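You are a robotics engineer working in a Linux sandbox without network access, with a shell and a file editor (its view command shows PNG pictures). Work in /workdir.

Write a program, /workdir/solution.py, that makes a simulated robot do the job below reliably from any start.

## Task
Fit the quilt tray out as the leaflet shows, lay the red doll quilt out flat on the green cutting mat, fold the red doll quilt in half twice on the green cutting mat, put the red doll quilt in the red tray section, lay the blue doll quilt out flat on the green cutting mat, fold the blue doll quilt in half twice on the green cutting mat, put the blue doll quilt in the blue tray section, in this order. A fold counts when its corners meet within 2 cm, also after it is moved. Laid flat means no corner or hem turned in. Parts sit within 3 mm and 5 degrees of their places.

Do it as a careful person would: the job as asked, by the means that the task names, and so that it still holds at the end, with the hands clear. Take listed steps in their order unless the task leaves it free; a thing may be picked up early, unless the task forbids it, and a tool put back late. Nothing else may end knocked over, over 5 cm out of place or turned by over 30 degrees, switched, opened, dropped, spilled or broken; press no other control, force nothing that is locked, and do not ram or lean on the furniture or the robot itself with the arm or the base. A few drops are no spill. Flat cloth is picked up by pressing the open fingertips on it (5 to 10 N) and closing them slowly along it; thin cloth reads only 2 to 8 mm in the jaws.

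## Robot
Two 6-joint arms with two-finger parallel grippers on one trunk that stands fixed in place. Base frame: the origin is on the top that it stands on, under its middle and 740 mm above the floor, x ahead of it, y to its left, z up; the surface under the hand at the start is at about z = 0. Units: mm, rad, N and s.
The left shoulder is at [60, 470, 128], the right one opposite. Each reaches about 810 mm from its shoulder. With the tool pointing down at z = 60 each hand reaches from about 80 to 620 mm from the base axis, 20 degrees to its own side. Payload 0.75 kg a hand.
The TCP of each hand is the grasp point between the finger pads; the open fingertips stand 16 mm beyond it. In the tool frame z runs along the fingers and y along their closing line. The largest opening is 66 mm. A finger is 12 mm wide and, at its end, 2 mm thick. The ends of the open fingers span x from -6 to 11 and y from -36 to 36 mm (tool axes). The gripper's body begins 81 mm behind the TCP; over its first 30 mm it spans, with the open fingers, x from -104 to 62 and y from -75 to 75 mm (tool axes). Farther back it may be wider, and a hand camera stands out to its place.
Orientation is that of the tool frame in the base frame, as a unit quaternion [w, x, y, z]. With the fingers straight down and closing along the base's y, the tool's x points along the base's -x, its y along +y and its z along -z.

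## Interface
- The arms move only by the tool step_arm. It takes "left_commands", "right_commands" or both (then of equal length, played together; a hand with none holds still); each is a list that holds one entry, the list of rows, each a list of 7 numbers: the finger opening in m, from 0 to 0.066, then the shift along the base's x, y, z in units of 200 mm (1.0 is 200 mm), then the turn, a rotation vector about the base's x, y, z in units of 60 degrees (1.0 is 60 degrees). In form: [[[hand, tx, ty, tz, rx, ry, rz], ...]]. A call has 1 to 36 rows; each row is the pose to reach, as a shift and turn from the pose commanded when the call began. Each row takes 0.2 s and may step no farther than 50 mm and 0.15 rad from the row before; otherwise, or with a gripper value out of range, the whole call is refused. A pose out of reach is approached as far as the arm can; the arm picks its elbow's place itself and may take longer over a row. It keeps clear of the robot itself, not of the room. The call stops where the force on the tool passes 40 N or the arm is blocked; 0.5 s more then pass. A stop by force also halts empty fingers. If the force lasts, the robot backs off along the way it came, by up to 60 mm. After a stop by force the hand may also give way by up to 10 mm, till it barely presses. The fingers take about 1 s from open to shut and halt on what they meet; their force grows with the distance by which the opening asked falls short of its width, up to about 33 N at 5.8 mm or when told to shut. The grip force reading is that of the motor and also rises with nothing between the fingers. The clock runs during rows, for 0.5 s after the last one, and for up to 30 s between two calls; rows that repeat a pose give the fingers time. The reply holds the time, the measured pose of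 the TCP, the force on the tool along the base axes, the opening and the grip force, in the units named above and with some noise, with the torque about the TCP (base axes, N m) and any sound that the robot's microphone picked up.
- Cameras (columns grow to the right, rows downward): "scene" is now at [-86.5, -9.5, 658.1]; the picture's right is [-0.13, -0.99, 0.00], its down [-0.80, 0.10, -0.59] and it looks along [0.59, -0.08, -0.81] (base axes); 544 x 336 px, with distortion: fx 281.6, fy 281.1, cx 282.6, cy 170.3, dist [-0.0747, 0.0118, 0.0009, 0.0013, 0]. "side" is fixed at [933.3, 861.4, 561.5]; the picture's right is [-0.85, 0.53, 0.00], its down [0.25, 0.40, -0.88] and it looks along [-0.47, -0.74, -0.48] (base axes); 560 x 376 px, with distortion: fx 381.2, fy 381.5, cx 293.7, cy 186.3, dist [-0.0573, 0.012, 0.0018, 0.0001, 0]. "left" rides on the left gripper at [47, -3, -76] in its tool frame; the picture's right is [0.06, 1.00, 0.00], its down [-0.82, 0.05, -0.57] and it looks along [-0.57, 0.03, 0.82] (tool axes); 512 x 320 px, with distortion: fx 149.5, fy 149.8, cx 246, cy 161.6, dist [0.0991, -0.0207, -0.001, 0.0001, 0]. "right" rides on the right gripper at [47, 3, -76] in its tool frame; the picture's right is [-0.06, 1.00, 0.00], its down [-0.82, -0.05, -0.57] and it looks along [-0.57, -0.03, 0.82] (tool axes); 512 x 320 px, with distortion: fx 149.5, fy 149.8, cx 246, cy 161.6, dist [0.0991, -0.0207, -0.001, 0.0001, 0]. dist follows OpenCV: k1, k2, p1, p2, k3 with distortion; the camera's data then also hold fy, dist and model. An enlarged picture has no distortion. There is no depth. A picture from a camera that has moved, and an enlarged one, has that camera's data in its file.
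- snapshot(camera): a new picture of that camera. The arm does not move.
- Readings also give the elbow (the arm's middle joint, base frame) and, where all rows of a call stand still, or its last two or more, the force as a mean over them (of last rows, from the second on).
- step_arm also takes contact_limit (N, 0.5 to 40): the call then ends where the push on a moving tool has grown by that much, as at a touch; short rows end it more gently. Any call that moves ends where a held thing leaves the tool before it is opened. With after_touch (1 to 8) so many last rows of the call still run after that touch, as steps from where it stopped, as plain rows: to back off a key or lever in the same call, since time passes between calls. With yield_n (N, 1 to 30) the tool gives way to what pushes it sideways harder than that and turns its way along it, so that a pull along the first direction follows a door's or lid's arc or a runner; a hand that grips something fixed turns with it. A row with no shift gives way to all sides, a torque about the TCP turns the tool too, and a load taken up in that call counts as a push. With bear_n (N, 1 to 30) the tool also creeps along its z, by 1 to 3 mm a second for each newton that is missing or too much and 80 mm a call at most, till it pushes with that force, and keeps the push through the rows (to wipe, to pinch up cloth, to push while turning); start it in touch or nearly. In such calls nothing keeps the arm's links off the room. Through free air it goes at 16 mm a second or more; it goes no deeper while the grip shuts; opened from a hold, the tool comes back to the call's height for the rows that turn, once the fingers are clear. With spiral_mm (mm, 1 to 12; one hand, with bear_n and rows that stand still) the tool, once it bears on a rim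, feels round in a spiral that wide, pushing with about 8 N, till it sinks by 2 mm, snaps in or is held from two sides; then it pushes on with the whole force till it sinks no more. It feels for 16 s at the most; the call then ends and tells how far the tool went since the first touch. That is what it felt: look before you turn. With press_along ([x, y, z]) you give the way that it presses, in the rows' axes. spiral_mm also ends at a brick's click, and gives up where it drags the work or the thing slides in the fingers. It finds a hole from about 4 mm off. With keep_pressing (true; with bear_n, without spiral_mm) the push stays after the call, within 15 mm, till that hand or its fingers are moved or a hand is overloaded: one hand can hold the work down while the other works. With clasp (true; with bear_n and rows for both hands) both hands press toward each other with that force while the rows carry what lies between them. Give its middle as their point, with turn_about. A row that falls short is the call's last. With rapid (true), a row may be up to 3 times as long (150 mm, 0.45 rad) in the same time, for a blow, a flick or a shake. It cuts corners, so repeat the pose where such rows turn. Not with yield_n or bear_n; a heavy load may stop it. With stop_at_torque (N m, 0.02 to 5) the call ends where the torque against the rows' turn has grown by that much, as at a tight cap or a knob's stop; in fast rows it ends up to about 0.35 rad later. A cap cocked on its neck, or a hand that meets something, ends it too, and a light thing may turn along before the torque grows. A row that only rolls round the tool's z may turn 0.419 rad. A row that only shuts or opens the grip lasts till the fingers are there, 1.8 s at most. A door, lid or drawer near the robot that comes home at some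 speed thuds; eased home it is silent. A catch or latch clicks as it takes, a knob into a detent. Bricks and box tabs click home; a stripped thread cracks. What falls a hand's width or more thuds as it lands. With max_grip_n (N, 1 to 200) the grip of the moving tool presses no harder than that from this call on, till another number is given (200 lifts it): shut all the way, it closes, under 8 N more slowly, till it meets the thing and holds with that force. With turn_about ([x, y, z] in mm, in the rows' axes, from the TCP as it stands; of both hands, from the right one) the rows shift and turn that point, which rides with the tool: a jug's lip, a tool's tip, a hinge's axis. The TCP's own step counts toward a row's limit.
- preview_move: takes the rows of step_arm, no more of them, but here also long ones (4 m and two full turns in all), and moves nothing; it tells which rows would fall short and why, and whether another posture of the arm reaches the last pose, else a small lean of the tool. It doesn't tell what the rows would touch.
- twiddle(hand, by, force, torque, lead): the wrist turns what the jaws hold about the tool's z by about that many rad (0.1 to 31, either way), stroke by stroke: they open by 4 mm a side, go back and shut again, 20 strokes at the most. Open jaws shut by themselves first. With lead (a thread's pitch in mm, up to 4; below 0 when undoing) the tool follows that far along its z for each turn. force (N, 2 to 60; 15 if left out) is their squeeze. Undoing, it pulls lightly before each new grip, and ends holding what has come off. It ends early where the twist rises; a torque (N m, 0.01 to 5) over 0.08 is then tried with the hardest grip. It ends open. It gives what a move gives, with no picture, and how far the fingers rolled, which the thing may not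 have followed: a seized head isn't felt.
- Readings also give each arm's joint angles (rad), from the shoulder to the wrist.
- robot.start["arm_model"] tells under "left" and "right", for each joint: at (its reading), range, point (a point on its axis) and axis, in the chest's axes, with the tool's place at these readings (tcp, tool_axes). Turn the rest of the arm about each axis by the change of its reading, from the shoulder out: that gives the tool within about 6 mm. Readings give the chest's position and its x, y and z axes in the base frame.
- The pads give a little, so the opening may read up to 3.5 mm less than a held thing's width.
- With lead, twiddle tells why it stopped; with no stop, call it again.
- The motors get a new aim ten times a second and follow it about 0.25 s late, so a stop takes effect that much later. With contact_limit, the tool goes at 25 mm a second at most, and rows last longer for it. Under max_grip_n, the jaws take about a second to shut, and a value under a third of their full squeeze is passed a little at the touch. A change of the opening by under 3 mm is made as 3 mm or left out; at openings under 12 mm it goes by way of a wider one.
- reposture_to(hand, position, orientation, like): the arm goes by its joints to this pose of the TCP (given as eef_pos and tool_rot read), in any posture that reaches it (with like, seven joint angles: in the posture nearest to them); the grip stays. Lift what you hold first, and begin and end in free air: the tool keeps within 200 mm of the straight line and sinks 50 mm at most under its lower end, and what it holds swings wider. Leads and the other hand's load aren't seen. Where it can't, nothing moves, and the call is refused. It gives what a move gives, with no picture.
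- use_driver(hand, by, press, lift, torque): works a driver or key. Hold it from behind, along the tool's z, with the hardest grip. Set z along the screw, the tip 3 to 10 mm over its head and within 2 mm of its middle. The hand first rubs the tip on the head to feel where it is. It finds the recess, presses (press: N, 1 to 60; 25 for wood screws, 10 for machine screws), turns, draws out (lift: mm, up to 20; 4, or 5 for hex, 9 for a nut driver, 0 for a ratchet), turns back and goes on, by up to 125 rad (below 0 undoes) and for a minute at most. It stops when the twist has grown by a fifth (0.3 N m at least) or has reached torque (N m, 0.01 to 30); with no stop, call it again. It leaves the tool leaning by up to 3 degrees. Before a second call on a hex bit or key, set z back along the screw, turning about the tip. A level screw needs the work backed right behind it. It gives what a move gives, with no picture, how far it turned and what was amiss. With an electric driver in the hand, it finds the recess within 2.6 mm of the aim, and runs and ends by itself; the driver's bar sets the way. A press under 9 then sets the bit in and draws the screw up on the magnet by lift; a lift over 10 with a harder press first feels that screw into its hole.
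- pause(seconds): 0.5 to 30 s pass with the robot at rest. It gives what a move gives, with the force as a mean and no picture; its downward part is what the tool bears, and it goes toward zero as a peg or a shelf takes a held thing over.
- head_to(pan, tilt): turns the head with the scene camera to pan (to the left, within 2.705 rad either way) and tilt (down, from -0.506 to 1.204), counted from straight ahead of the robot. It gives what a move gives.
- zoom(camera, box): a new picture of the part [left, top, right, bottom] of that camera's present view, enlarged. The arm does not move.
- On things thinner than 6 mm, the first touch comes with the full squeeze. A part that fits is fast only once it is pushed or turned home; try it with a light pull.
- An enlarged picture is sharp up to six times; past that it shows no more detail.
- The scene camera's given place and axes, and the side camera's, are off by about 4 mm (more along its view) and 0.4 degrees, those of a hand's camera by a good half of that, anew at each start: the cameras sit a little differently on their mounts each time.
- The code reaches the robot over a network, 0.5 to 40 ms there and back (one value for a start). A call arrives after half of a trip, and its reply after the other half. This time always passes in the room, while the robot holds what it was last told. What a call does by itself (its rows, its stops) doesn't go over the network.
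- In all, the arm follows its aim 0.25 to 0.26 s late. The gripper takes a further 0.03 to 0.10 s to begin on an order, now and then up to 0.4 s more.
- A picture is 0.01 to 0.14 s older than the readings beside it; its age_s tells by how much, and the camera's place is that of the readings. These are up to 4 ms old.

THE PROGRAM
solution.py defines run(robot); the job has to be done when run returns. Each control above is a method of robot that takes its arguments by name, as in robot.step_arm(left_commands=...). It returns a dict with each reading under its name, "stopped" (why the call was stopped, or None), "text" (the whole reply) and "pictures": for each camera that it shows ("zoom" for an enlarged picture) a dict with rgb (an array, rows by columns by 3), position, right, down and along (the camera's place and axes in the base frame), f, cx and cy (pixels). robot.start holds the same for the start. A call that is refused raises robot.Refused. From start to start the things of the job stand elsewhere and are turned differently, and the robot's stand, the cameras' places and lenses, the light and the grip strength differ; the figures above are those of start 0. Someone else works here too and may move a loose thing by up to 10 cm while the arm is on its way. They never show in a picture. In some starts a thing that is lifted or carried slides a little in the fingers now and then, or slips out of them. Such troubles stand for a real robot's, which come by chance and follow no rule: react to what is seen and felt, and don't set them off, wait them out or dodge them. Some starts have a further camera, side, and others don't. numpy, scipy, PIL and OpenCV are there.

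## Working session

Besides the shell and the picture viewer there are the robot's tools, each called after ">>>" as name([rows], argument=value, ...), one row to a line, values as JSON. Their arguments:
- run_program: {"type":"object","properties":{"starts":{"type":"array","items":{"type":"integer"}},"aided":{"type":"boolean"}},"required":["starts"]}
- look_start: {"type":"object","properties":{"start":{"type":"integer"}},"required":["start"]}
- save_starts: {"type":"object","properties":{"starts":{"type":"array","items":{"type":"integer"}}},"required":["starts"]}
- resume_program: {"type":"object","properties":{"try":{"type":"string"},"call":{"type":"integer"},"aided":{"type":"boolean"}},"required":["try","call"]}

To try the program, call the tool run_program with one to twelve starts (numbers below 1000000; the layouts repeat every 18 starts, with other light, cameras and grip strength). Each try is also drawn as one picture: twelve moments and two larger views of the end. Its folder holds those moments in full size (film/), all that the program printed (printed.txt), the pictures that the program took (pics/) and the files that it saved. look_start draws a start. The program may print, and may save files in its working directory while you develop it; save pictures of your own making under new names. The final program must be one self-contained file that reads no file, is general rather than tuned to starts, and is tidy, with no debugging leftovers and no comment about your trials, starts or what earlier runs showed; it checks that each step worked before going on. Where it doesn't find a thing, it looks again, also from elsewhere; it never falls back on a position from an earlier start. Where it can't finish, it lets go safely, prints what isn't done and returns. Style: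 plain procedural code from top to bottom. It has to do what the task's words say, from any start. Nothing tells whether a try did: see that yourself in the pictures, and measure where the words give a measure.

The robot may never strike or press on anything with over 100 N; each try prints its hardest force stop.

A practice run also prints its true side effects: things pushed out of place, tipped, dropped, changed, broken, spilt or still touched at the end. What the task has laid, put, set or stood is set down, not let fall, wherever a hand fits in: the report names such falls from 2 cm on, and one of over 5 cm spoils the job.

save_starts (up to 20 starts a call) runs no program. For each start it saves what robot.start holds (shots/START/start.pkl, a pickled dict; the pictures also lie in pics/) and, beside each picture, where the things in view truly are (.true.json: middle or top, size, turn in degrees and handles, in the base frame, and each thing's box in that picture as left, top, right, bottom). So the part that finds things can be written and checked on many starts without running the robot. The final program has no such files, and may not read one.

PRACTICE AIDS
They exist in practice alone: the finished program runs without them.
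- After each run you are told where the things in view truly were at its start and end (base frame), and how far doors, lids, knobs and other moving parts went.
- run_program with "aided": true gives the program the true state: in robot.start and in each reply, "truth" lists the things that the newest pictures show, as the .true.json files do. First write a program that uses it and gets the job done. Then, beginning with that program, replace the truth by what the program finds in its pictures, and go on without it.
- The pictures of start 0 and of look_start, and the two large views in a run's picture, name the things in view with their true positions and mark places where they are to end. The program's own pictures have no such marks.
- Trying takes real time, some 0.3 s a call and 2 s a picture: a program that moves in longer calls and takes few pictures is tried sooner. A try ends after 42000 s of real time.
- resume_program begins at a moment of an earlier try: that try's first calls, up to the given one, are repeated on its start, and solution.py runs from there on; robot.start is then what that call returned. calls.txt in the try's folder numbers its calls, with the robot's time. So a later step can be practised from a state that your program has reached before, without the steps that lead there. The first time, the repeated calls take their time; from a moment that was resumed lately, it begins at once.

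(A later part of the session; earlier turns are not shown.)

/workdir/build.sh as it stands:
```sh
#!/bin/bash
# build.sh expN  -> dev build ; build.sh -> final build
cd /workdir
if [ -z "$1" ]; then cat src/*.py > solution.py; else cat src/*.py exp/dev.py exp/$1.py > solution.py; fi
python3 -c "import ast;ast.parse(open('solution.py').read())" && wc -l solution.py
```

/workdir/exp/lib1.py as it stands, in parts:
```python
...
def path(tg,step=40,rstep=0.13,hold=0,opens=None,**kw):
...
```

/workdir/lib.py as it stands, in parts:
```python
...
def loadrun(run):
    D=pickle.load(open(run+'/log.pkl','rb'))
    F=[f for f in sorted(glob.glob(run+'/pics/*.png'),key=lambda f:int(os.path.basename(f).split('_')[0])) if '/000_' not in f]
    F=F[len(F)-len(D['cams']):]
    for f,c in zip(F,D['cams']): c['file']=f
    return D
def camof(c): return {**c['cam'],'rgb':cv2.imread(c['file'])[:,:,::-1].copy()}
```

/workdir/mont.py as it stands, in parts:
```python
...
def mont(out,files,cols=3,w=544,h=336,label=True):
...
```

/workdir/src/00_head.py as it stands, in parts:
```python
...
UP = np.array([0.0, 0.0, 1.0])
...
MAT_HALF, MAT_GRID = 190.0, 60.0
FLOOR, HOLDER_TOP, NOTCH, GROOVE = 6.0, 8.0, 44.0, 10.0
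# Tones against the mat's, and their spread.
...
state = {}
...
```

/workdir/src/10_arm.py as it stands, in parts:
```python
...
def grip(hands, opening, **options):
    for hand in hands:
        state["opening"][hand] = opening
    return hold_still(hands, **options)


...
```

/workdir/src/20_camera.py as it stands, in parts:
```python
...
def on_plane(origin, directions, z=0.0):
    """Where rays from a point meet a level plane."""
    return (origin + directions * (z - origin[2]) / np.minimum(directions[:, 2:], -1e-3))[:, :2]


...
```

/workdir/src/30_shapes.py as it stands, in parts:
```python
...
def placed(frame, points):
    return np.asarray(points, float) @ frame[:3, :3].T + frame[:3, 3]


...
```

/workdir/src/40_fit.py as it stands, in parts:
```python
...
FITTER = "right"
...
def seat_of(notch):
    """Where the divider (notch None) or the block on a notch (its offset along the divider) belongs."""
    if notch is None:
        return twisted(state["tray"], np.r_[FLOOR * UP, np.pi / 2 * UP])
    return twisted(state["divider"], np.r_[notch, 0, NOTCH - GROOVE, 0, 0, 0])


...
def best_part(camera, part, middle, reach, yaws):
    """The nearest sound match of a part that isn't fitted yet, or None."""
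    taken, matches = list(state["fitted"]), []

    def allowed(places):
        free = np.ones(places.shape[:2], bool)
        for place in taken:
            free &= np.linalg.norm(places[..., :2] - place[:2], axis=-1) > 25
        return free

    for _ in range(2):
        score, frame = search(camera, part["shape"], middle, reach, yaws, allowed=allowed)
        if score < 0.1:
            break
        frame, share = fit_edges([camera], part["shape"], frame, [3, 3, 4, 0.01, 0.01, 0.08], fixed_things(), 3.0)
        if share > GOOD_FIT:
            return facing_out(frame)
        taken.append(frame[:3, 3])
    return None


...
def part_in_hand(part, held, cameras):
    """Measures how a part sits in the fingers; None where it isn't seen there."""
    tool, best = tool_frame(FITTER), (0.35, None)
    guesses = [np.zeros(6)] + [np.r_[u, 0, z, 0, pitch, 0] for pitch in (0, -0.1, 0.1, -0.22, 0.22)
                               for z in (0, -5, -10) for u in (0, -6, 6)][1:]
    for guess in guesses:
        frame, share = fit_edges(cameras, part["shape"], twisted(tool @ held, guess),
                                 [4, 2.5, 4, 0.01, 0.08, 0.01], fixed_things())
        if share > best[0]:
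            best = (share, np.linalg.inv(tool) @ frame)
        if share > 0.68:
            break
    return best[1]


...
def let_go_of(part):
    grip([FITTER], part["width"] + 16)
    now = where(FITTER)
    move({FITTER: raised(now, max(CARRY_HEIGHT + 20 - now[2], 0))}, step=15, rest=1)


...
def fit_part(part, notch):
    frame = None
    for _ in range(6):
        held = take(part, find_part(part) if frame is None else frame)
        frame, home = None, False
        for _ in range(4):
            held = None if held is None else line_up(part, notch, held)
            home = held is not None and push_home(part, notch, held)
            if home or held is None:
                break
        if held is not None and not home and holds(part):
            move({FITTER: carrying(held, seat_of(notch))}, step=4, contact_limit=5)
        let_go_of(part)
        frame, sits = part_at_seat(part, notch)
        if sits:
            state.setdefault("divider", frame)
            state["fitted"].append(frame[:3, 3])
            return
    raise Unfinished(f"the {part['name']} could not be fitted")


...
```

```bash
cd /workdir && cat lib.py tfit.py mont.py; ls runs/009_start4 | head; ls runs/009_start4/pics | wc -l
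```

```text
# offline access to the sources
import glob,pickle,json,os,sys
for _f in sorted(glob.glob('/workdir/src/[0-8]*.py')): exec(compile(open(_f).read(),_f,'exec'))
np.set_printoptions(precision=2,suppress=True,linewidth=200)
from mont import mont
def loadpic(f):
    c=json.load(open(f[:-4]+'.json')); c={k:(np.array(v) if isinstance(v,list) else v) for k,v in c.items()}
    c['rgb']=cv2.imread(f)[:,:,::-1].copy(); return c
def loadrun(run):
    D=pickle.load(open(run+'/log.pkl','rb'))
    F=[f for f in sorted(glob.glob(run+'/pics/*.png'),key=lambda f:int(os.path.basename(f).split('_')[0])) if '/000_' not in f]
    F=F[len(F)-len(D['cams']):]
    for f,c in zip(F,D['cams']): c['file']=f
    return D
def camof(c): return {**c['cam'],'rgb':cv2.imread(c['file'])[:,:,::-1].copy()}
from lib import *
import lib, matfit, dims, time
cal=pickle.load(open('tmp/cal.pkl','rb'))
def draw(c,things):
    im=c['rgb'][:,:,::-1].copy(); im=cv2.resize(im,None,fx=2,fy=2,interpolation=cv2.INTER_CUBIC)
    for sh,fr in things:
        P=placed(fr,sh['points']); ok=(P-c['position'])@c['along']>20
        for t in things: ok&=~hidden(c['position'],P,*t)
        for u in project(c,P[ok]): cv2.circle(im,(int((u[0]+.5)*2*8-4),int((u[1]+.5)*2*8-4)),8,(255,255,0),-1,cv2.LINE_AA,3)
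    return im
def desc(fr,t): return np.r_[fr[:3,3]-[t['centre'][0],t['centre'][1],0],np.degrees(bearing(fr[:,0]))]
if __name__=='__main__':
  TR,DV,CE,LA=tray_shape(),divider_shape(),block_shape('cedar'),block_shape('lavender')
  for run in sorted(glob.glob('runs/005_*')):
    P=matfit.pics(run); T=P[0][3]['truth']; g=lambda n,k=0:[t for t in T if t['name']==n][k]
    mat=np.array(g('green cutting mat')['top'],float); C=[]
    for k in (4,5,6):
        c=matfit.moved(loadpic(run+'/pics/00%d_zoom.png'%k),cal[run][0]['x']); C.append(c)
    mc=np.median(tones(C[0]['rgb'][green(C[0]['rgb'])]),0)
    for c in C: c['mat colour']=mc
    t0=time.time()
    s,f=search(C[1],TR,mat+[0,-370,0],130,np.radians(np.arange(-12,13,2)),cell=3); f,q=fit_edges([C[1]],TR,f,[5,5,1,.003,.003,.03]); o='%s tray %.2f %.2f %s %d'%(run[9:],s,q,desc(f,g('oak quilt tray')).round(1),g('oak quilt tray')['yaw']+90)
    t1=time.time()
    s,f=search(C[2],DV,mat+[-80,-180,8],120,np.radians(np.arange(-10,11,2))); f,q=fit_edges([C[2]],DV,f,[3,3,1,.01,.01,.03],reach=3); o+=' div %.2f %.2f %s %d'%(s,q,desc(f,g('tray divider')).round(1),g('tray divider')['yaw'])
    t2=time.time()
    s,f=search(C[2],LA,mat+[80,-180,8],150,np.radians(np.arange(60,121,6))); f,q=fit_edges([C[2]],LA,f,[3,3,1,.01,.01,.1],reach=3); o+=' lav %.2f %.2f %s'%(s,q,desc(f,g('lavender block')).round(1))
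    got=[]
    for k in range(3):
        s,f=search(C[2],CE,mat+[80,-180,8],150,np.radians(np.arange(60,121,6)),allowed=lambda p:np.all([np.linalg.norm(p-x,axis=-1)>30 for x in got]+[p[...,0]>0],0)); f,q=fit_edges([C[2]],CE,f,[3,3,1,.01,.01,.1],reach=3); got.append(f[:3,3])
        d=min((desc(f,g('cedar block',j)) for j in (0,1)),key=lambda d:np.hypot(*d[:2])); o+=' ced %.2f %.2f %s'%(s,q,d[:2].round(1))
    print(o)
  print(t1-t0,t2-t1,(time.time()-t2)/4)
import cv2,sys,numpy as np
def mont(out,files,cols=3,w=544,h=336,label=True):
    ims=[]
    for f in files:
        im=cv2.imread(f) if isinstance(f,str) else f
        s=min(w/im.shape[1],h/im.shape[0])
        im=cv2.resize(im,None,fx=s,fy=s,interpolation=cv2.INTER_AREA if s<1 else cv2.INTER_CUBIC)
        c=np.zeros((h,w,3),np.uint8); c[:min(h,im.shape[0]),:min(w,im.shape[1])]=im[:h,:w]
        if label and isinstance(f,str): cv2.putText(c,f.split('/')[-1][:-4],(3,14),0,0.5,(0,255,255),1)
        ims.append(c)
    while len(ims)%cols: ims.append(np.zeros((h,w,3),np.uint8))
    cv2.imwrite(out,np.vstack([np.hstack(ims[i:i+cols]) for i in range(0,len(ims),cols)]))
if __name__=='__main__':
    cols=int(sys.argv[1]); w=int(sys.argv[2]); h=int(sys.argv[3])
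    mont('tmp/m.png',sys.argv[4:],cols,w,h)
calls.txt
film
film.png
log.pkl
log.txt
pics
printed.txt
solution.py
206
```

```bash
cd /workdir && cat > tmp/v.py <<'E'
import sys; sys.path.insert(0,'/workdir')
from lib import *
from tfit import draw
D=loadrun('runs/009_start4')
st=D['state']
ims=[]
for c in D['cams']:
    if c['n'] in (69,77,78,94,95,102,103):
        cam=camof(c); print(c['n'],c['name'],cam['rgb'].shape)
        ims.append(cam['rgb'][:,:,::-1].copy())
mont('tmp/m.png',ims,3,560,400)
E
python3 tmp/v.py
```

```text
69 right (320, 512, 3)
77 scene (333, 544, 3)
78 right (320, 512, 3)
94 scene (333, 544, 3)
95 right (320, 512, 3)
102 scene (333, 544, 3)
103 right (320, 512, 3)
```

View /workdir/tmp/m.png

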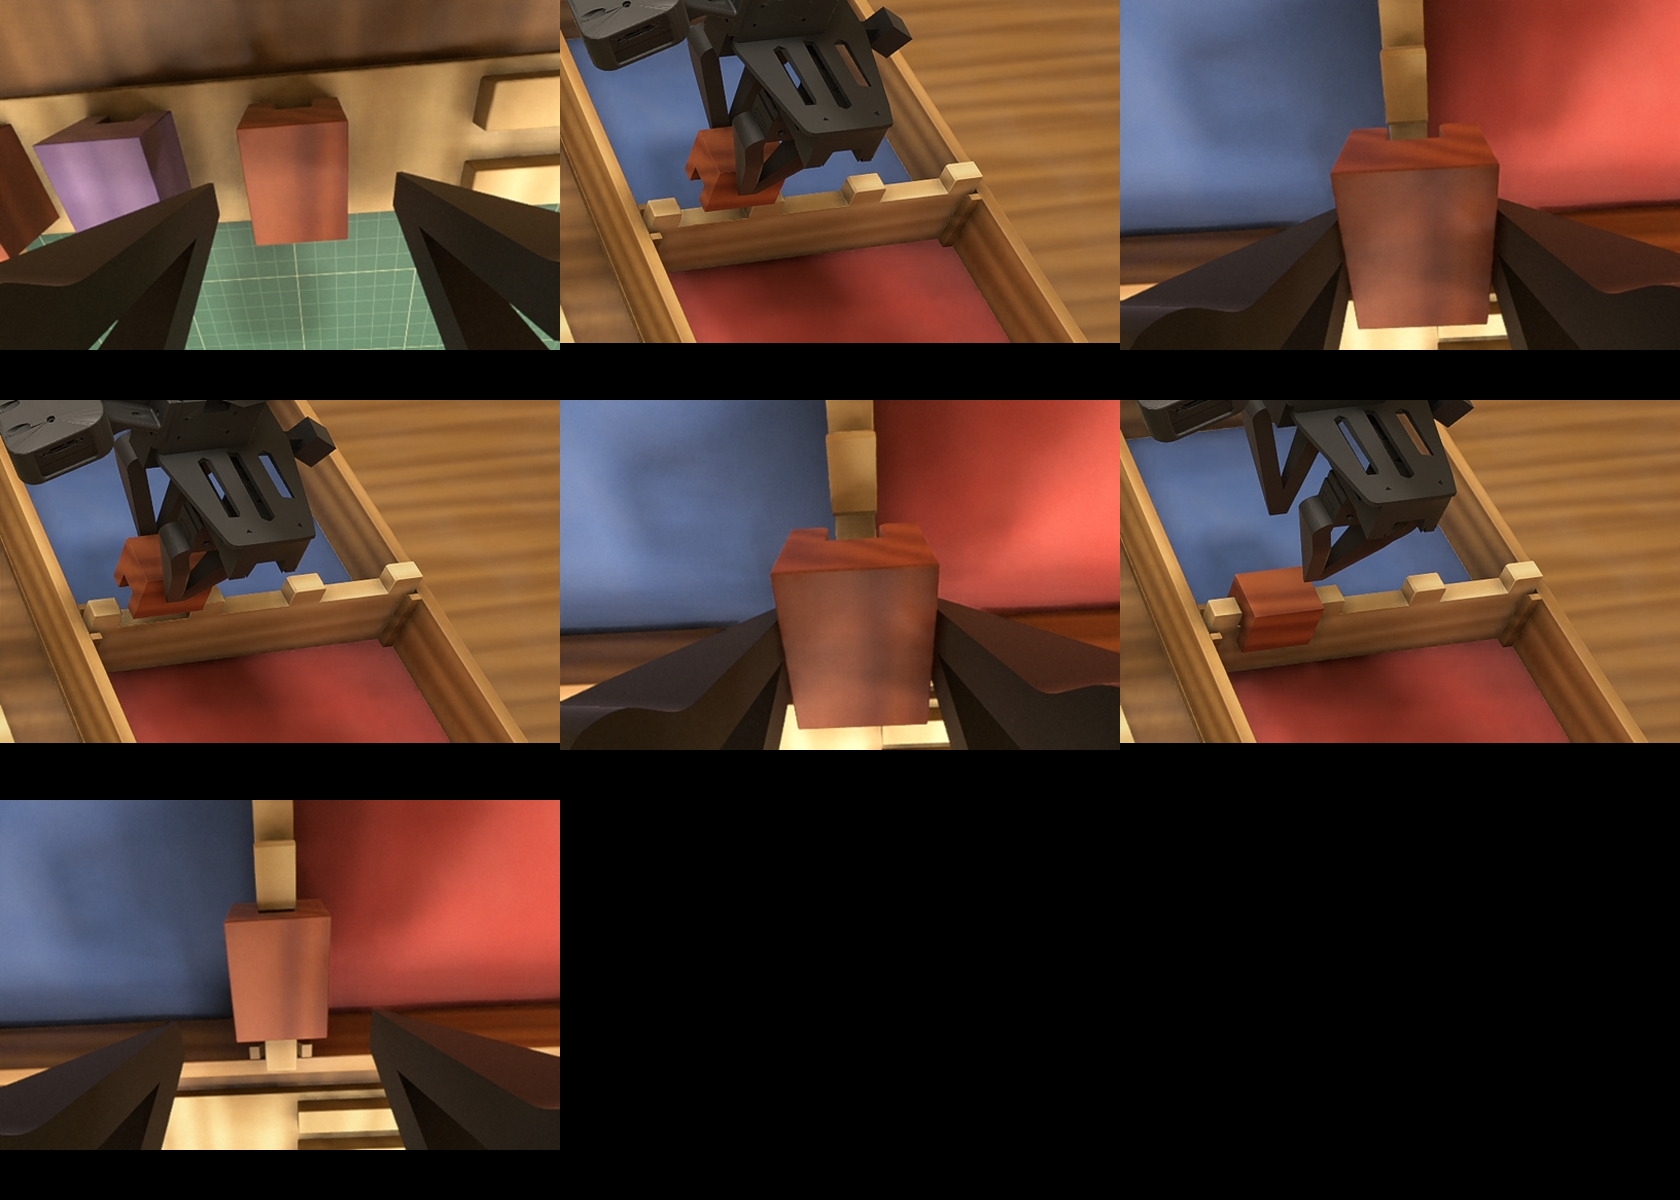

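```bash
cd /workdir && python3 - <<'E'
import re
p='src/00_head.py'; s=open(p).read(); s=s.replace("6.0, 8.0, 44.0, 10.0","6.0, 8.0, 44.0, 12.0"); open(p,'w').write(s)
p='src/40_fit.py'; s=open(p).read()
s=s.replace('''    taken, matches = list(state["fitted"]), []

''','''    top = part["shape"]["boxes"][:, 2].max()
    tops = [placed(seat_of(notch), top * UP) for notch in state["fitted"] if notch is not None]
    taken = [on_plane(camera["position"], np.array([point - camera["position"]]), middle[2] + top)[0] for point in tops]

''')
s=s.replace('state["fitted"].append(frame[:3, 3])','state["fitted"].append(notch)')
s=s.replace("if share > 0.68:","if share > 0.55:")
s=s.replace('''    grip([FITTER], part["width"] + 16)
    now''','''    grip([FITTER], part["width"] + 22)
    now''')
open(p,'w').write(s)
E
./build.sh e6
```

```text
1089 solution.py
```

>>> run_program(starts=[4], aided=true)

```text
start 4: the program ran to its end; ended at 247 s after 189 calls; force stops 0; side effects: none; picture: runs/010_start4/film.png
truly, at the start (base frame, mm): oak quilt tray middle [379.0, -410.0, 25.0], turned -90.0 degrees; tray divider middle [305.0, -236.0, 36.0], turned 0.0 degrees; cedar block middle [435.0, -236.0, 24.0], turned 0.0 degrees; lavender block middle [495.0, -236.0, 24.0], turned 0.0 degrees; cedar block middle [555.0, -236.0, 24.0], turned 0.0 degrees; red doll quilt middle [298.0, 218.0, 20.0], its own corners [[296.0, 214.0, 3.0], [377.0, 276.0, 10.0], [418.0, 149.0, 22.0], [221.0, 128.0, 3.0]], 35% lying open; green cutting mat top [380.0, -50.0, 0.0], turned -90.0 degrees; red tray section top [275.0, -409.0, 6.0], turned -90.0 degrees; blue doll quilt middle [548.0, 211.0, 22.0], its own corners [[460.0, 215.0, 3.0], [576.0, 277.0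, 3.0], [668.0, 195.0, 9.0], [546.0, 214.0, 74.0]], 28% lying open; blue tray section top [483.0, -410.0, 6.0], turned -90.0 degrees; fittings holder middle [390.0, -236.0, 10.0], turned -90.0 degrees
truly, at the end (base frame, mm): oak quilt tray middle [379.0, -410.0, 25.0], turned -90.0 degrees; tray divider middle [379.0, -410.0, 34.0], turned 90.0 degrees; cedar block middle [380.0, -350.0, 54.0], turned 0.0 degrees; lavender block middle [379.0, -411.0, 54.0], turned 0.0 degrees; cedar block middle [379.0, -471.0, 54.0], turned -1.0 degrees; red doll quilt middle [298.0, 218.0, 20.0], its own corners [[296.0, 214.0, 3.0], [377.0, 276.0, 10.0], [418.0, 149.0, 22.0], [221.0, 128.0, 3.0]], 35% lying open; green cutting mat top [380.0, -50.0, 0.0], turned -90.0 degrees; red tray section top [275.0, -409.0, 6.0], turned -90.0 degrees; blue doll quilt middle [548.0, 211.0, 22.0], its own corners [[460.0, 215.0, 3.0], [576.0, 277.0, 3.0], [668.0, 195.0, 9.0], [546.0, 214.0, 74.0]], 28% lying open; blue tray section top [483.0, -410.0, 6.0], turned -90.0 degrees; fittings holder middle [390.0, -237.0, 10.0], turned -90.0 degrees
wall 682 sim 247
```

>>> run_program(starts=[20,21,23,25,26,27,28,29,30,32], aided=true)

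```text
start 20: the program ran to its end; ended at 266 s after 203 calls; force stops 0; side effects: none; picture: runs/011_start20/film.png
truly, at the start (base frame, mm): oak quilt tray middle [382.0, -418.0, 25.0], turned -91.0 degrees; tray divider middle [291.0, -233.0, 36.0], turned 0.0 degrees; cedar block middle [421.0, -234.0, 24.0], turned 0.0 degrees; lavender block middle [481.0, -234.0, 24.0], turned 0.0 degrees; cedar block middle [541.0, -234.0, 24.0], turned 0.0 degrees; red doll quilt middle [298.0, 218.0, 20.0], its own corners [[296.0, 214.0, 3.0], [377.0, 276.0, 10.0], [418.0, 149.0, 22.0], [221.0, 128.0, 3.0]], 35% lying open; green cutting mat top [380.0, -50.0, 0.0], turned -90.0 degrees; red tray section top [278.0, -416.0, 6.0], turned -91.0 degrees; blue doll quilt middle [548.0, 211.0, 22.0], its own corners [[460.0, 215.0, 3.0], [576.0, 277.0, 3.0], [668.0, 195.0, 9.0], [546.0, 214.0, 74.0]], 28% lying open; blue tray section top [486.0, -420.0, 6.0], turned -91.0 degrees; fittings holder middle [376.0, -233.0, 10.0], turned -90.0 degrees; quilt tray leaflet middle [690.0, -100.0, 133.0], turned -90.0 degrees
truly, at the end (base frame, mm): oak quilt tray middle [382.0, -418.0, 25.0], turned -91.0 degrees; tray divider middle [383.0, -419.0, 34.0], turned 89.0 degrees; cedar block middle [385.0, -359.0, 54.0], turned -1.0 degrees; lavender block middle [383.0, -419.0, 54.0], turned -1.0 degrees; cedar block middle [382.0, -479.0, 54.0], turned -1.0 degrees; red doll quilt middle [298.0, 218.0, 20.0], its own corners [[296.0, 214.0, 3.0], [377.0, 276.0, 10.0], [418.0, 149.0, 22.0], [221.0, 128.0, 3.0]], 35% lying open; green cutting mat top [380.0, -50.0, 0.0], turned -90.0 degrees; red tray section top [278.0, -416.0, 6.0], turned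 -91.0 degrees; blue doll quilt middle [548.0, 211.0, 22.0], its own corners [[460.0, 215.0, 3.0], [576.0, 277.0, 3.0], [668.0, 195.0, 9.0], [546.0, 214.0, 74.0]], 28% lying open; blue tray section top [486.0, -420.0, 6.0], turned -91.0 degrees; fittings holder middle [376.0, -236.0, 10.0], turned -90.0 degrees
wall 819 sim 266

start 21: the program ran to its end; ended at 235 s after 175 calls; force stops 0; side effects: none; picture: runs/011_start21/film.png
truly, at the start (base frame, mm): oak quilt tray middle [373.0, -419.0, 25.0], turned -90.0 degrees; tray divider middle [298.0, -246.0, 36.0], turned 3.0 degrees; cedar block middle [428.0, -239.0, 24.0], turned 3.0 degrees; lavender block middle [487.0, -235.0, 24.0], turned 3.0 degrees; cedar block middle [547.0, -232.0, 24.0], turned 3.0 degrees; red doll quilt middle [298.0, 218.0, 20.0], its own corners [[296.0, 214.0, 3.0], [377.0, 276.0, 10.0], [418.0, 149.0, 22.0], [221.0, 128.0, 3.0]], 35% lying open; green cutting mat top [380.0, -50.0, 0.0], turned -90.0 degrees; red tray section top [269.0, -418.0, 6.0], turned -90.0 degrees; blue doll quilt middle [548.0, 211.0, 22.0], its own corners [[460.0, 215.0, 3.0], [576.0, 277.0, 3.0], [668.0, 195.0, 9.0], [546.0, 214.0, 74.0]], 28% lying open; blue tray section top [477.0, -419.0, 6.0], turned -90.0 degrees; fittings holder middle [383.0, -241.0, 10.0], turned -87.0 degrees
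truly, at the end (base frame, mm): oak quilt tray middle [374.0, -419.0, 25.0], turned -90.0 degrees; tray divider middle [375.0, -420.0, 34.0], turned 90.0 degrees; cedar block middle [375.0, -360.0, 54.0], turned 0.0 degrees; lavender block middle [374.0, -420.0, 54.0], turned 0.0 degrees; cedar block middle [375.0, -480.0, 54.0], turned -1.0 degrees; red doll quilt middle [298.0, 218.0, 20.0], its own corners [[296.0, 214.0, 3.0], [377.0, 276.0, 10.0], [418.0, 149.0, 22.0], [221.0, 128.0, 3.0]], 35% lying open; green cutting mat top [380.0, -50.0, 0.0], turned -90.0 degrees; red tray section top [270.0, -418.0, 6.0], turned -90.0 degrees; blue doll quilt middle [548.0, 211.0, 22.0], its own corners [[460.0, 215.0, 3.0], [576.0, 277.0, 3.0], [668.0, 195.0, 9.0], [546.0, 214.0, 74.0]], 28% lying open; blue tray section top [478.0, -419.0, 6.0], turned -90.0 degrees; fittings holder middle [383.0, -244.0, 10.0], turned -86.0 degrees
wall 727 sim 235

start 23: the program ran to its end; ended at 277 s after 199 calls; force stops 0; side effects: none; picture: runs/011_start23/film.png
truly, at the start (base frame, mm): oak quilt tray middle [375.0, -349.0, 25.0], turned -91.0 degrees; tray divider middle [290.0, -195.0, 36.0], turned 0.0 degrees; cedar block middle [420.0, -195.0, 24.0], turned 0.0 degrees; lavender block middle [480.0, -195.0, 24.0], turned 0.0 degrees; cedar block middle [540.0, -195.0, 24.0], turned 0.0 degrees; red doll quilt middle [298.0, 268.0, 20.0], its own corners [[296.0, 264.0, 3.0], [377.0, 326.0, 10.0], [418.0, 199.0, 22.0], [221.0, 178.0, 3.0]], 35% lying open; green cutting mat top [380.0, 0.0, 0.0], turned -90.0 degrees; red tray section top [271.0, -347.0, 6.0], turned -91.0 degrees; blue doll quilt middle [548.0, 261.0, 22.0], its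 own corners [[460.0, 265.0, 3.0], [576.0, 327.0, 3.0], [668.0, 245.0, 9.0], [546.0, 264.0, 74.0]], 28% lying open; blue tray section top [479.0, -351.0, 6.0], turned -91.0 degrees; fittings holder middle [375.0, -195.0, 10.0], turned -90.0 degrees
truly, at the end (base frame, mm): oak quilt tray middle [373.0, -350.0, 25.0], turned -91.0 degrees; tray divider middle [374.0, -351.0, 34.0], turned 89.0 degrees; cedar block middle [375.0, -291.0, 54.0], turned -1.0 degrees; lavender block middle [374.0, -350.0, 54.0], turned -1.0 degrees; cedar block middle [373.0, -411.0, 54.0], turned -1.0 degrees; red doll quilt middle [298.0, 268.0, 20.0], its own corners [[296.0, 264.0, 3.0], [377.0, 326.0, 10.0], [418.0, 199.0, 22.0], [221.0, 178.0, 3.0]], 35% lying open; green cutting mat top [380.0, 0.0, 0.0], turned -90.0 degrees; red tray section top [269.0, -348.0, 6.0], turned -91.0 degrees; blue doll quilt middle [548.0, 261.0, 22.0], its own corners [[460.0, 265.0, 3.0], [576.0, 327.0, 3.0], [668.0, 245.0, 9.0], [546.0, 264.0, 74.0]], 28% lying open; blue tray section top [477.0, -352.0, 6.0], turned -91.0 degrees; fittings holder middle [375.0, -196.0, 10.0], turned -90.0 degrees
wall 858 sim 277

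start 25: the program ran to its end; ended at 222 s after 158 calls; force stops 0; side effects: none; picture: runs/011_start25/film.png
truly, at the start (base frame, mm): oak quilt tray middle [385.0, -360.0, 25.0], turned -90.0 degrees; tray divider middle [295.0, -192.0, 36.0], turned -1.0 degrees; cedar block middle [425.0, -194.0, 24.0], turned -1.0 degrees; lavender block middle [485.0, -195.0, 24.0], turned -1.0 degrees; cedar block middle [545.0, -196.0, 24.0], turned -1.0 degrees; red doll quilt middle [298.0, 268.0, 20.0], its own corners [[296.0, 264.0, 3.0], [377.0, 326.0, 10.0], [418.0, 199.0, 22.0], [221.0, 178.0, 3.0]], 35% lying open; green cutting mat top [380.0, 0.0, 0.0], turned -90.0 degrees; red tray section top [281.0, -360.0, 6.0], turned -90.0 degrees; blue doll quilt middle [548.0, 261.0, 22.0], its own corners [[460.0, 265.0, 3.0], [576.0, 327.0, 3.0], [668.0, 245.0, 9.0], [546.0, 264.0, 74.0]], 28% lying open; blue tray section top [489.0, -360.0, 6.0], turned -90.0 degrees; fittings holder middle [380.0, -194.0, 10.0], turned -91.0 degrees; quilt tray leaflet middle [690.0, -50.0, 133.0], turned -90.0 degrees
truly, at the end (base frame, mm): oak quilt tray middle [385.0, -360.0, 25.0], turned -90.0 degrees; tray divider middle [385.0, -360.0, 34.0], turned 90.0 degrees; cedar block middle [385.0, -301.0, 54.0], turned 0.0 degrees; lavender block middle [385.0, -360.0, 54.0], turned 1.0 degrees; cedar block middle [385.0, -421.0, 54.0], turned 0.0 degrees; red doll quilt middle [298.0, 268.0, 20.0], its own corners [[296.0, 264.0, 3.0], [377.0, 326.0, 10.0], [418.0, 199.0, 22.0], [221.0, 178.0, 3.0]], 35% lying open; green cutting mat top [380.0, 0.0, 0.0], turned -90.0 degrees; red tray section top [281.0, -360.0, 6.0], turned -90.0 degrees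; blue doll quilt middle [548.0, 261.0, 22.0], its own corners [[460.0, 265.0, 3.0], [576.0, 327.0, 3.0], [668.0, 245.0, 9.0], [546.0, 264.0, 74.0]], 28% lying open; blue tray section top [489.0, -360.0, 6.0], turned -90.0 degrees; fittings holder middle [379.0, -198.0, 10.0], turned -90.0 degrees
wall 674 sim 222

start 26: the program ran to its end; ended at 234 s after 180 calls; force stops 0; side effects: none; picture: runs/011_start26/film.png
truly, at the start (base frame, mm): oak quilt tray middle [379.0, -353.0, 25.0], turned -92.0 degrees; tray divider middle [302.0, -194.0, 36.0], turned 0.0 degrees; cedar block middle [432.0, -195.0, 24.0], turned 0.0 degrees; lavender block middle [492.0, -195.0, 24.0], turned 0.0 degrees; cedar block middle [552.0, -195.0, 24.0], turned 0.0 degrees; red doll quilt middle [298.0, 268.0, 20.0], its own corners [[296.0, 264.0, 3.0], [377.0, 326.0, 10.0], [418.0, 199.0, 22.0], [221.0, 178.0, 3.0]], 35% lying open; green cutting mat top [380.0, 0.0, 0.0], turned -90.0 degrees; red tray section top [275.0, -350.0, 6.0], turned -92.0 degrees; blue doll quilt middle [548.0, 261.0, 22.0], its own corners [[460.0, 265.0, 3.0], [576.0, 327.0, 3.0], [668.0, 245.0, 9.0], [546.0, 264.0, 74.0]], 28% lying open; blue tray section top [483.0, -356.0, 6.0], turned -92.0 degrees; fittings holder middle [387.0, -195.0, 10.0], turned -90.0 degrees
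truly, at the end (base frame, mm): oak quilt tray middle [378.0, -353.0, 25.0], turned -92.0 degrees; tray divider middle [378.0, -353.0, 34.0], turned 88.0 degrees; cedar block middle [380.0, -293.0, 54.0], turned -2.0 degrees; lavender block middle [379.0, -353.0, 54.0], turned -2.0 degrees; cedar block middle [376.0, -413.0, 54.0], turned -2.0 degrees; red doll quilt middle [298.0, 268.0, 20.0], its own corners [[296.0, 264.0, 3.0], [377.0, 326.0, 10.0], [418.0, 199.0, 22.0], [221.0, 178.0, 3.0]], 35% lying open; green cutting mat top [380.0, 0.0, 0.0], turned -90.0 degrees; red tray section top [274.0, -350.0, 6.0], turned -92.0 degrees; blue doll quilt middle [548.0, 261.0, 22.0], its own corners [[460.0, 265.0, 3.0], [576.0, 327.0, 3.0], [668.0, 245.0, 9.0], [546.0, 264.0, 74.0]], 28% lying open; blue tray section top [482.0, -356.0, 6.0], turned -92.0 degrees; fittings holder middle [387.0, -197.0, 10.0], turned -89.0 degrees
wall 706 sim 234

start 27: the program ran to its end; ended at 388 s after 273 calls; force stops 0; side effects: none; picture: runs/011_start27/film.png
truly, at the start (base frame, mm): oak quilt tray middle [380.0, -418.0, 25.0], turned -92.0 degrees; tray divider middle [306.0, -229.0, 36.0], turned -2.0 degrees; cedar block middle [436.0, -234.0, 24.0], turned -2.0 degrees; lavender block middle [496.0, -236.0, 24.0], turned -2.0 degrees; cedar block middle [556.0, -238.0, 24.0], turned -2.0 degrees; red doll quilt middle [298.0, 218.0, 20.0], its own corners [[296.0, 214.0, 3.0], [377.0, 276.0, 10.0], [418.0, 149.0, 22.0], [221.0, 128.0, 3.0]], 35% lying open; green cutting mat top [380.0, -50.0, 0.0], turned -90.0 degrees; red tray section top [276.0, -414.0, 6.0], turned -92.0 degrees; blue doll quilt middle [548.0, 211.0, 22.0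], its own corners [[460.0, 215.0, 3.0], [576.0, 277.0, 3.0], [668.0, 195.0, 9.0], [546.0, 214.0, 74.0]], 28% lying open; blue tray section top [484.0, -422.0, 6.0], turned -92.0 degrees; fittings holder middle [391.0, -232.0, 10.0], turned -92.0 degrees
truly, at the end (base frame, mm): oak quilt tray middle [379.0, -418.0, 25.0], turned -92.0 degrees; tray divider middle [379.0, -418.0, 34.0], turned 88.0 degrees; cedar block middle [382.0, -358.0, 54.0], turned -2.0 degrees; lavender block middle [380.0, -417.0, 54.0], turned -3.0 degrees; cedar block middle [378.0, -478.0, 54.0], turned -2.0 degrees; red doll quilt middle [298.0, 218.0, 20.0], its own corners [[296.0, 214.0, 3.0], [377.0, 276.0, 10.0], [418.0, 149.0, 22.0], [221.0, 128.0, 3.0]], 35% lying open; green cutting mat top [380.0, -50.0, 0.0], turned -90.0 degrees; red tray section top [275.0, -414.0, 6.0], turned -92.0 degrees; blue doll quilt middle [548.0, 211.0, 22.0], its own corners [[460.0, 215.0, 3.0], [576.0, 277.0, 3.0], [668.0, 195.0, 9.0], [546.0, 214.0, 74.0]], 28% lying open; blue tray section top [483.0, -422.0, 6.0], turned -92.0 degrees; fittings holder middle [391.0, -234.0, 10.0], turned -91.0 degrees
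wall 1163 sim 388

start 28: the program ran to its end; ended at 206 s after 148 calls; force stops 0; side effects: none; picture: runs/011_start28/film.png
truly, at the start (base frame, mm): oak quilt tray middle [378.0, -350.0, 25.0], turned -91.0 degrees; tray divider middle [290.0, -195.0, 36.0], turned 0.0 degrees; cedar block middle [420.0, -195.0, 24.0], turned 0.0 degrees; lavender block middle [480.0, -195.0, 24.0], turned 0.0 degrees; cedar block middle [540.0, -195.0, 24.0], turned 0.0 degrees; red doll quilt middle [298.0, 268.0, 20.0], its own corners [[296.0, 264.0, 3.0], [377.0, 326.0, 10.0], [418.0, 199.0, 22.0], [221.0, 178.0, 3.0]], 35% lying open; green cutting mat top [380.0, 0.0, 0.0], turned -90.0 degrees; red tray section top [274.0, -348.0, 6.0], turned -91.0 degrees; blue doll quilt middle [548.0, 261.0, 22.0], its own corners [[460.0, 265.0, 3.0], [576.0, 327.0, 3.0], [668.0, 245.0, 9.0], [546.0, 264.0, 74.0]], 28% lying open; blue tray section top [482.0, -352.0, 6.0], turned -91.0 degrees; fittings holder middle [375.0, -195.0, 10.0], turned -90.0 degrees; quilt tray leaflet middle [690.0, -50.0, 133.0], turned -90.0 degrees
truly, at the end (base frame, mm): oak quilt tray middle [378.0, -350.0, 25.0], turned -91.0 degrees; tray divider middle [378.0, -351.0, 34.0], turned 89.0 degrees; cedar block middle [379.0, -291.0, 54.0], turned -2.0 degrees; lavender block middle [379.0, -351.0, 54.0], turned -1.0 degrees; cedar block middle [377.0, -411.0, 54.0], turned -1.0 degrees; red doll quilt middle [298.0, 268.0, 20.0], its own corners [[296.0, 264.0, 3.0], [377.0, 326.0, 10.0], [418.0, 199.0, 22.0], [221.0, 178.0, 3.0]], 35% lying open; green cutting mat top [380.0, 0.0, 0.0], turned -90.0 degrees; red tray section top [274.0, -348.0, 6.0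], turned -91.0 degrees; blue doll quilt middle [548.0, 261.0, 22.0], its own corners [[460.0, 265.0, 3.0], [576.0, 327.0, 3.0], [668.0, 245.0, 9.0], [546.0, 264.0, 74.0]], 28% lying open; blue tray section top [482.0, -352.0, 6.0], turned -91.0 degrees; fittings holder middle [375.0, -196.0, 10.0], turned -90.0 degrees
wall 640 sim 206

start 29: the program ran to its end; ended at 191 s after 151 calls; force stops 0; side effects: none; picture: runs/011_start29/film.png
truly, at the start (base frame, mm): oak quilt tray middle [375.0, -406.0, 25.0], turned -88.0 degrees; tray divider middle [297.0, -237.0, 36.0], turned 3.0 degrees; cedar block middle [426.0, -230.0, 24.0], turned 3.0 degrees; lavender block middle [486.0, -227.0, 24.0], turned 3.0 degrees; cedar block middle [546.0, -224.0, 24.0], turned 3.0 degrees; red doll quilt middle [298.0, 218.0, 20.0], its own corners [[296.0, 214.0, 3.0], [377.0, 276.0, 10.0], [418.0, 149.0, 22.0], [221.0, 128.0, 3.0]], 35% lying open; green cutting mat top [380.0, -50.0, 0.0], turned -90.0 degrees; red tray section top [271.0, -410.0, 6.0], turned -88.0 degrees; blue doll quilt middle [548.0, 211.0, 22.0], its own corners [[460.0, 215.0, 3.0], [576.0, 277.0, 3.0], [668.0, 195.0, 9.0], [546.0, 214.0, 74.0]], 28% lying open; blue tray section top [479.0, -401.0, 6.0], turned -88.0 degrees; fittings holder middle [381.0, -233.0, 10.0], turned -87.0 degrees
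truly, at the end (base frame, mm): oak quilt tray middle [375.0, -406.0, 25.0], turned -88.0 degrees; tray divider middle [375.0, -406.0, 34.0], turned 92.0 degrees; cedar block middle [373.0, -347.0, 54.0], turned 3.0 degrees; lavender block middle [375.0, -406.0, 54.0], turned 2.0 degrees; cedar block middle [378.0, -467.0, 54.0], turned 2.0 degrees; red doll quilt middle [298.0, 218.0, 20.0], its own corners [[296.0, 214.0, 3.0], [377.0, 276.0, 10.0], [418.0, 149.0, 22.0], [221.0, 128.0, 3.0]], 35% lying open; green cutting mat top [380.0, -50.0, 0.0], turned -90.0 degrees; red tray section top [271.0, -410.0, 6.0], turned -88.0 degrees; blue doll quilt middle [548.0, 211.0, 22.0], its own corners [[460.0, 215.0, 3.0], [576.0, 277.0, 3.0], [668.0, 195.0, 9.0], [546.0, 214.0, 74.0]], 28% lying open; blue tray section top [479.0, -401.0, 6.0], turned -88.0 degrees; fittings holder middle [381.0, -235.0, 10.0], turned -86.0 degrees
wall 578 sim 191

start 30: the program ran to its end; ended at 257 s after 192 calls; force stops 0; side effects: none; picture: runs/011_start30/film.png
truly, at the start (base frame, mm): oak quilt tray middle [372.0, -356.0, 25.0], turned -89.0 degrees; tray divider middle [290.0, -195.0, 36.0], turned 0.0 degrees; cedar block middle [420.0, -195.0, 24.0], turned 0.0 degrees; lavender block middle [480.0, -195.0, 24.0], turned 0.0 degrees; cedar block middle [540.0, -195.0, 24.0], turned 0.0 degrees; red doll quilt middle [298.0, 268.0, 20.0], its own corners [[296.0, 264.0, 3.0], [377.0, 326.0, 10.0], [418.0, 199.0, 22.0], [221.0, 178.0, 3.0]], 35% lying open; green cutting mat top [380.0, 0.0, 0.0], turned -90.0 degrees; red tray section top [268.0, -357.0, 6.0], turned -89.0 degrees; blue doll quilt middle [548.0, 261.0, 22.0], its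 own corners [[460.0, 265.0, 3.0], [576.0, 327.0, 3.0], [668.0, 245.0, 9.0], [546.0, 264.0, 74.0]], 28% lying open; blue tray section top [476.0, -355.0, 6.0], turned -89.0 degrees; fittings holder middle [375.0, -195.0, 10.0], turned -90.0 degrees; quilt tray leaflet middle [690.0, -50.0, 133.0], turned -90.0 degrees
truly, at the end (base frame, mm): oak quilt tray middle [373.0, -356.0, 25.0], turned -89.0 degrees; tray divider middle [373.0, -357.0, 34.0], turned 91.0 degrees; cedar block middle [373.0, -297.0, 54.0], turned 1.0 degrees; lavender block middle [374.0, -357.0, 54.0], turned 1.0 degrees; cedar block middle [374.0, -417.0, 54.0], turned 1.0 degrees; red doll quilt middle [298.0, 268.0, 20.0], its own corners [[296.0, 264.0, 3.0], [377.0, 326.0, 10.0], [418.0, 199.0, 22.0], [221.0, 178.0, 3.0]], 35% lying open; green cutting mat top [380.0, 0.0, 0.0], turned -90.0 degrees; red tray section top [269.0, -357.0, 6.0], turned -89.0 degrees; blue doll quilt middle [548.0, 261.0, 22.0], its own corners [[460.0, 265.0, 3.0], [576.0, 327.0, 3.0], [668.0, 245.0, 9.0], [546.0, 264.0, 74.0]], 28% lying open; blue tray section top [477.0, -354.0, 6.0], turned -89.0 degrees; fittings holder middle [375.0, -198.0, 10.0], turned -89.0 degrees
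wall 783 sim 257

start 32: the program ran to its end; ended at 223 s after 182 calls; force stops 0; side effects: none; picture: runs/011_start32/film.png
truly, at the start (base frame, mm): oak quilt tray middle [379.0, -370.0, 25.0], turned -93.0 degrees; tray divider middle [290.0, -195.0, 36.0], turned 0.0 degrees; cedar block middle [420.0, -195.0, 24.0], turned 0.0 degrees; lavender block middle [480.0, -195.0, 24.0], turned 0.0 degrees; cedar block middle [540.0, -195.0, 24.0], turned 0.0 degrees; red doll quilt middle [298.0, 268.0, 20.0], its own corners [[296.0, 264.0, 3.0], [377.0, 326.0, 10.0], [418.0, 199.0, 22.0], [221.0, 178.0, 3.0]], 35% lying open; green cutting mat top [380.0, 0.0, 0.0], turned -90.0 degrees; red tray section top [275.0, -364.0, 6.0], turned -93.0 degrees; blue doll quilt middle [548.0, 261.0, 22.0], its own corners [[460.0, 265.0, 3.0], [576.0, 327.0, 3.0], [668.0, 245.0, 9.0], [546.0, 264.0, 74.0]], 28% lying open; blue tray section top [483.0, -375.0, 6.0], turned -93.0 degrees; fittings holder middle [375.0, -195.0, 10.0], turned -90.0 degrees; quilt tray leaflet middle [689.0, -31.0, 133.0], turned -90.0 degrees
truly, at the end (base frame, mm): oak quilt tray middle [378.0, -370.0, 25.0], turned -93.0 degrees; tray divider middle [378.0, -370.0, 34.0], turned 87.0 degrees; cedar block middle [381.0, -311.0, 54.0], turned -3.0 degrees; lavender block middle [480.0, -196.0, 24.0], turned 1.0 degrees; cedar block middle [540.0, -196.0, 24.0], turned 1.0 degrees; red doll quilt middle [298.0, 268.0, 20.0], its own corners [[296.0, 264.0, 3.0], [377.0, 326.0, 10.0], [418.0, 199.0, 22.0], [221.0, 178.0, 3.0]], 35% lying open; green cutting mat top [380.0, 0.0, 0.0], turned -90.0 degrees; red tray section top [274.0, -364.0, 6.0],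 turned -93.0 degrees; blue doll quilt middle [548.0, 261.0, 22.0], its own corners [[460.0, 265.0, 3.0], [576.0, 327.0, 3.0], [668.0, 245.0, 9.0], [546.0, 264.0, 74.0]], 28% lying open; blue tray section top [482.0, -375.0, 6.0], turned -93.0 degrees; quilt tray leaflet middle [689.0, -31.0, 133.0], turned -90.0 degrees; fittings holder middle [375.0, -198.0, 10.0], turned -89.0 degrees
e 1014, in fit_out_tray
    fit_part(part, notch)
    ~~~~~~~~^^^^^^^^^^^^^
  File "solution.py", line 1079, in g
    r=fn(*a,**kw)
  File "solution.py", line 1007, in fit_part
    raise Unfinished(f"the {part['name']} could not be fitted")
<run_path>.Unfinished: the cedar block could not be fitted

wall 656 sim 223
```

```bash
cd /workdir && sed -n '/fit_part ... cedar block -60/,$p' runs/011_start32/log.txt | grep -v ' pic ' | cut -c1-170 | head -24; echo; grep -E 'fit_part|push_home ->|part_at_seat ->|take ->|line_up ->' runs/011_start27/log.txt | cut -c1-120; for r in runs/011_*; do echo $r $(grep -c 'take ->' $r/log.txt) $(grep -c 'take -> None' $r/log.txt) push $(grep -c 'push_home ->' $r/log.txt) $(grep -c 'spiral' $r/log.txt); done
```

```text
[118 153s] fit_part ... cedar block -60.0
[118 153s] find_part ... cedar block
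[119 153s]     fit r26 1 q 0.75 [545.3 -200.2 7.2 | yaw 89.8 tilt -0.0 -0.2] moved (-0.7 -0.4 -0.8 | -0.2 0.0 0.4)
[119 153s] find_part -> [545.3 -200.2 7.2 | yaw 89.8 tilt -0.0 -0.2]
[119 153s] take ... cedar block
[120 156s]   move right (545.3 -200.2 53.2 | 89.8 0.0 0.0) err (1.6 -2.3 -3.8 | -0.5 0.0 -0.1) F [-0.7, -0.1, 3.1] gap 50.2 
[121 156s] take -> None
[122 157s]   hold right {} (546.5 -202.5 47.7 | 89.7 0.1 -0.1) F [-4.7, -2.1, 1.9] gap 54.1 0.0 
[123 159s]   move right (546.5 -202.5 104.0 | 89.7 0.1 -0.1) err (-1.5 -0.1 -5.1 | -0.0 -0.6 -0.3) F [-5.0, -4.3, -3.5] gap 54.1 
[123 159s] part_at_seat ... cedar block -60.0
[124 159s]     fit r229 1 q 0.67 [381.9 -373.3 -0.2 | yaw -3.0 tilt 0.1 -0.1] moved (0.9 0.2 -0.3 | -0.0 0.0 0.1)
[125 159s]     fit r229 1 q 0.00 [381.1 -373.4 0.1 | yaw -3.2 tilt 0.1 -0.1] moved (-0.0 0.0 -0.0 | 0.0 0.0 0.0)
[127 159s]     fit r97 2 q 0.63 [381.8 -375.0 4.5 | yaw 86.6 tilt -0.2 -0.1] moved (0.1 -0.0 0.0 | 0.0 0.0 -0.0)
[127 159s]     fit r26 2 q 0.10 [378.6 -435.4 37.5 | yaw 86.5 tilt 0.5 -0.6] moved (-0.6 -0.4 0.7 | -0.5 -0.7 -0.1)
[127 159s]     fit r26 2 q 0.19 [378.4 -434.2 41.6 | yaw 85.1 tilt 1.6 1.3] moved (0.5 -0.2 -0.2 | 1.4 -1.9 -1.5)
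[127 159s]     fit r26 2 q 0.16 [377.6 -435.1 46.4 | yaw 86.8 tilt -0.7 -1.3] moved (-0.4 0.6 -0.4 | -1.2 0.4 0.1)
[127 159s] part_at_seat -> None False
[127 159s] find_part ... cedar block
[128 159s]     fit r26 1 q 0.21 [354.2 -238.3 7.8 | yaw 89.9 tilt 0.0 0.0] moved (-0.4 -0.3 -0.2 | 0.0 -0.0 0.6)
[128 159s]     fit r26 1 q 0.08 [163.5 -227.7 8.1 | yaw 37.1 tilt 0.0 0.0] moved (-0.3 -0.2 0.1 | 0.0 -0.0 -0.2)
[129 164s]   move right (250.0 -490.0 200.0 | 0.0 0.0 0.0) err (-1.7 2.2 11.9 | -0.4 0.3 -1.7) F [5.1, 0.4, 1.7] gap 54.1 
[130 164s]     fit r26 1 q 0.84 [545.1 -199.6 8.2 | yaw 90.1 tilt -0.0 -0.1] moved (-0.2 -0.3 0.2 | -0.1 0.0 0.7)
[130 164s] find_part -> [545.1 -199.6 8.2 | yaw 90.1 tilt -0.0 -0.1]
[130 164s] take ... cedar block

[32 44s] fit_part ... divider
[35 52s] take -> None
[41 54s] part_at_seat -> None False
[46 76s] take -> None
[52 78s] part_at_seat -> None False
[57 100s] take -> None
[63 102s] part_at_seat -> None False
[72 133s] take -> [-0.6 0.0 19.6 | yaw 180.0 tilt -0.3 0.0]
[92 155s] line_up -> [-0.4 0.1 20.0 | yaw -179.9 tilt -0.1 0.1]
[94 162s] push_home -> True
[100 165s] part_at_seat -> [379.7 -416.0 5.5 | yaw 87.4 tilt 0.1 -0.2] True
[100 165s] fit_part -> None
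[100 165s] fit_part ... cedar block 60.0
[107 177s] take -> [-2.6 0.0 9.7 | yaw 180.0 tilt -0.2 0.0]
[119 187s] line_up -> [-0.4 -0.1 8.5 | yaw -179.9 tilt 1.8 0.1]
[121 194s] push_home -> True
[127 196s] part_at_seat -> [382.4 -357.2 37.4 | yaw 87.2 tilt -0.1 -0.3] True
[127 196s] fit_part -> None
[127 196s] fit_part ... cedar block -60.0
[130 200s] take -> None
[136 203s] part_at_seat -> None False
[141 213s] take -> None
[147 216s] part_at_seat -> None False
[152 226s] take -> None
[158 229s] part_at_seat -> None False
[163 239s] take -> None
[169 242s] part_at_seat -> None False
[174 252s] take -> None
[180 255s] part_at_seat -> None False
[189 274s] take -> [-0.4 -0.0 5.6 | yaw 180.0 tilt 0.0 0.0]
[200 284s] line_up -> [-0.5 0.4 6.6 | yaw 179.7 tilt 0.7 0.3]
[203 299s] push_home -> True
[209 302s] part_at_seat -> [377.5 -479.0 37.5 | yaw 88.0 tilt 0.3 -0.4] True
[209 302s] fit_part -> None
[209 302s] fit_part ... lavender block 0.0
[216 315s] take -> [-0.3 -0.0 8.1 | yaw 180.0 tilt -0.3 0.0]
[228 327s] line_up -> [-0.5 0.4 8.3 | yaw 179.8 tilt -0.1 0.1]
[231 341s] push_home -> False
[262 376s] line_up -> [6.7 0.5 7.5 | yaw 179.7 tilt 17.4 0.5]
[264 380s] push_home -> True
[270 383s] part_at_seat -> [380.0 -418.3 36.4 | yaw 87.2 tilt 0.4 -0.4] True
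[270 383s] fit_part -> None
runs/011_start20 4 0 push 4 1
runs/011_start21 4 0 push 4 1
runs/011_start23 4 0 push 5 1
runs/011_start25 4 0 push 4 1
runs/011_start26 4 0 push 4 0
runs/011_start27 12 8 push 5 2
runs/011_start28 4 0 push 4 1
runs/011_start29 4 0 push 4 0
runs/011_start30 5 1 push 4 1
runs/011_start32 8 6 push 2 0
```

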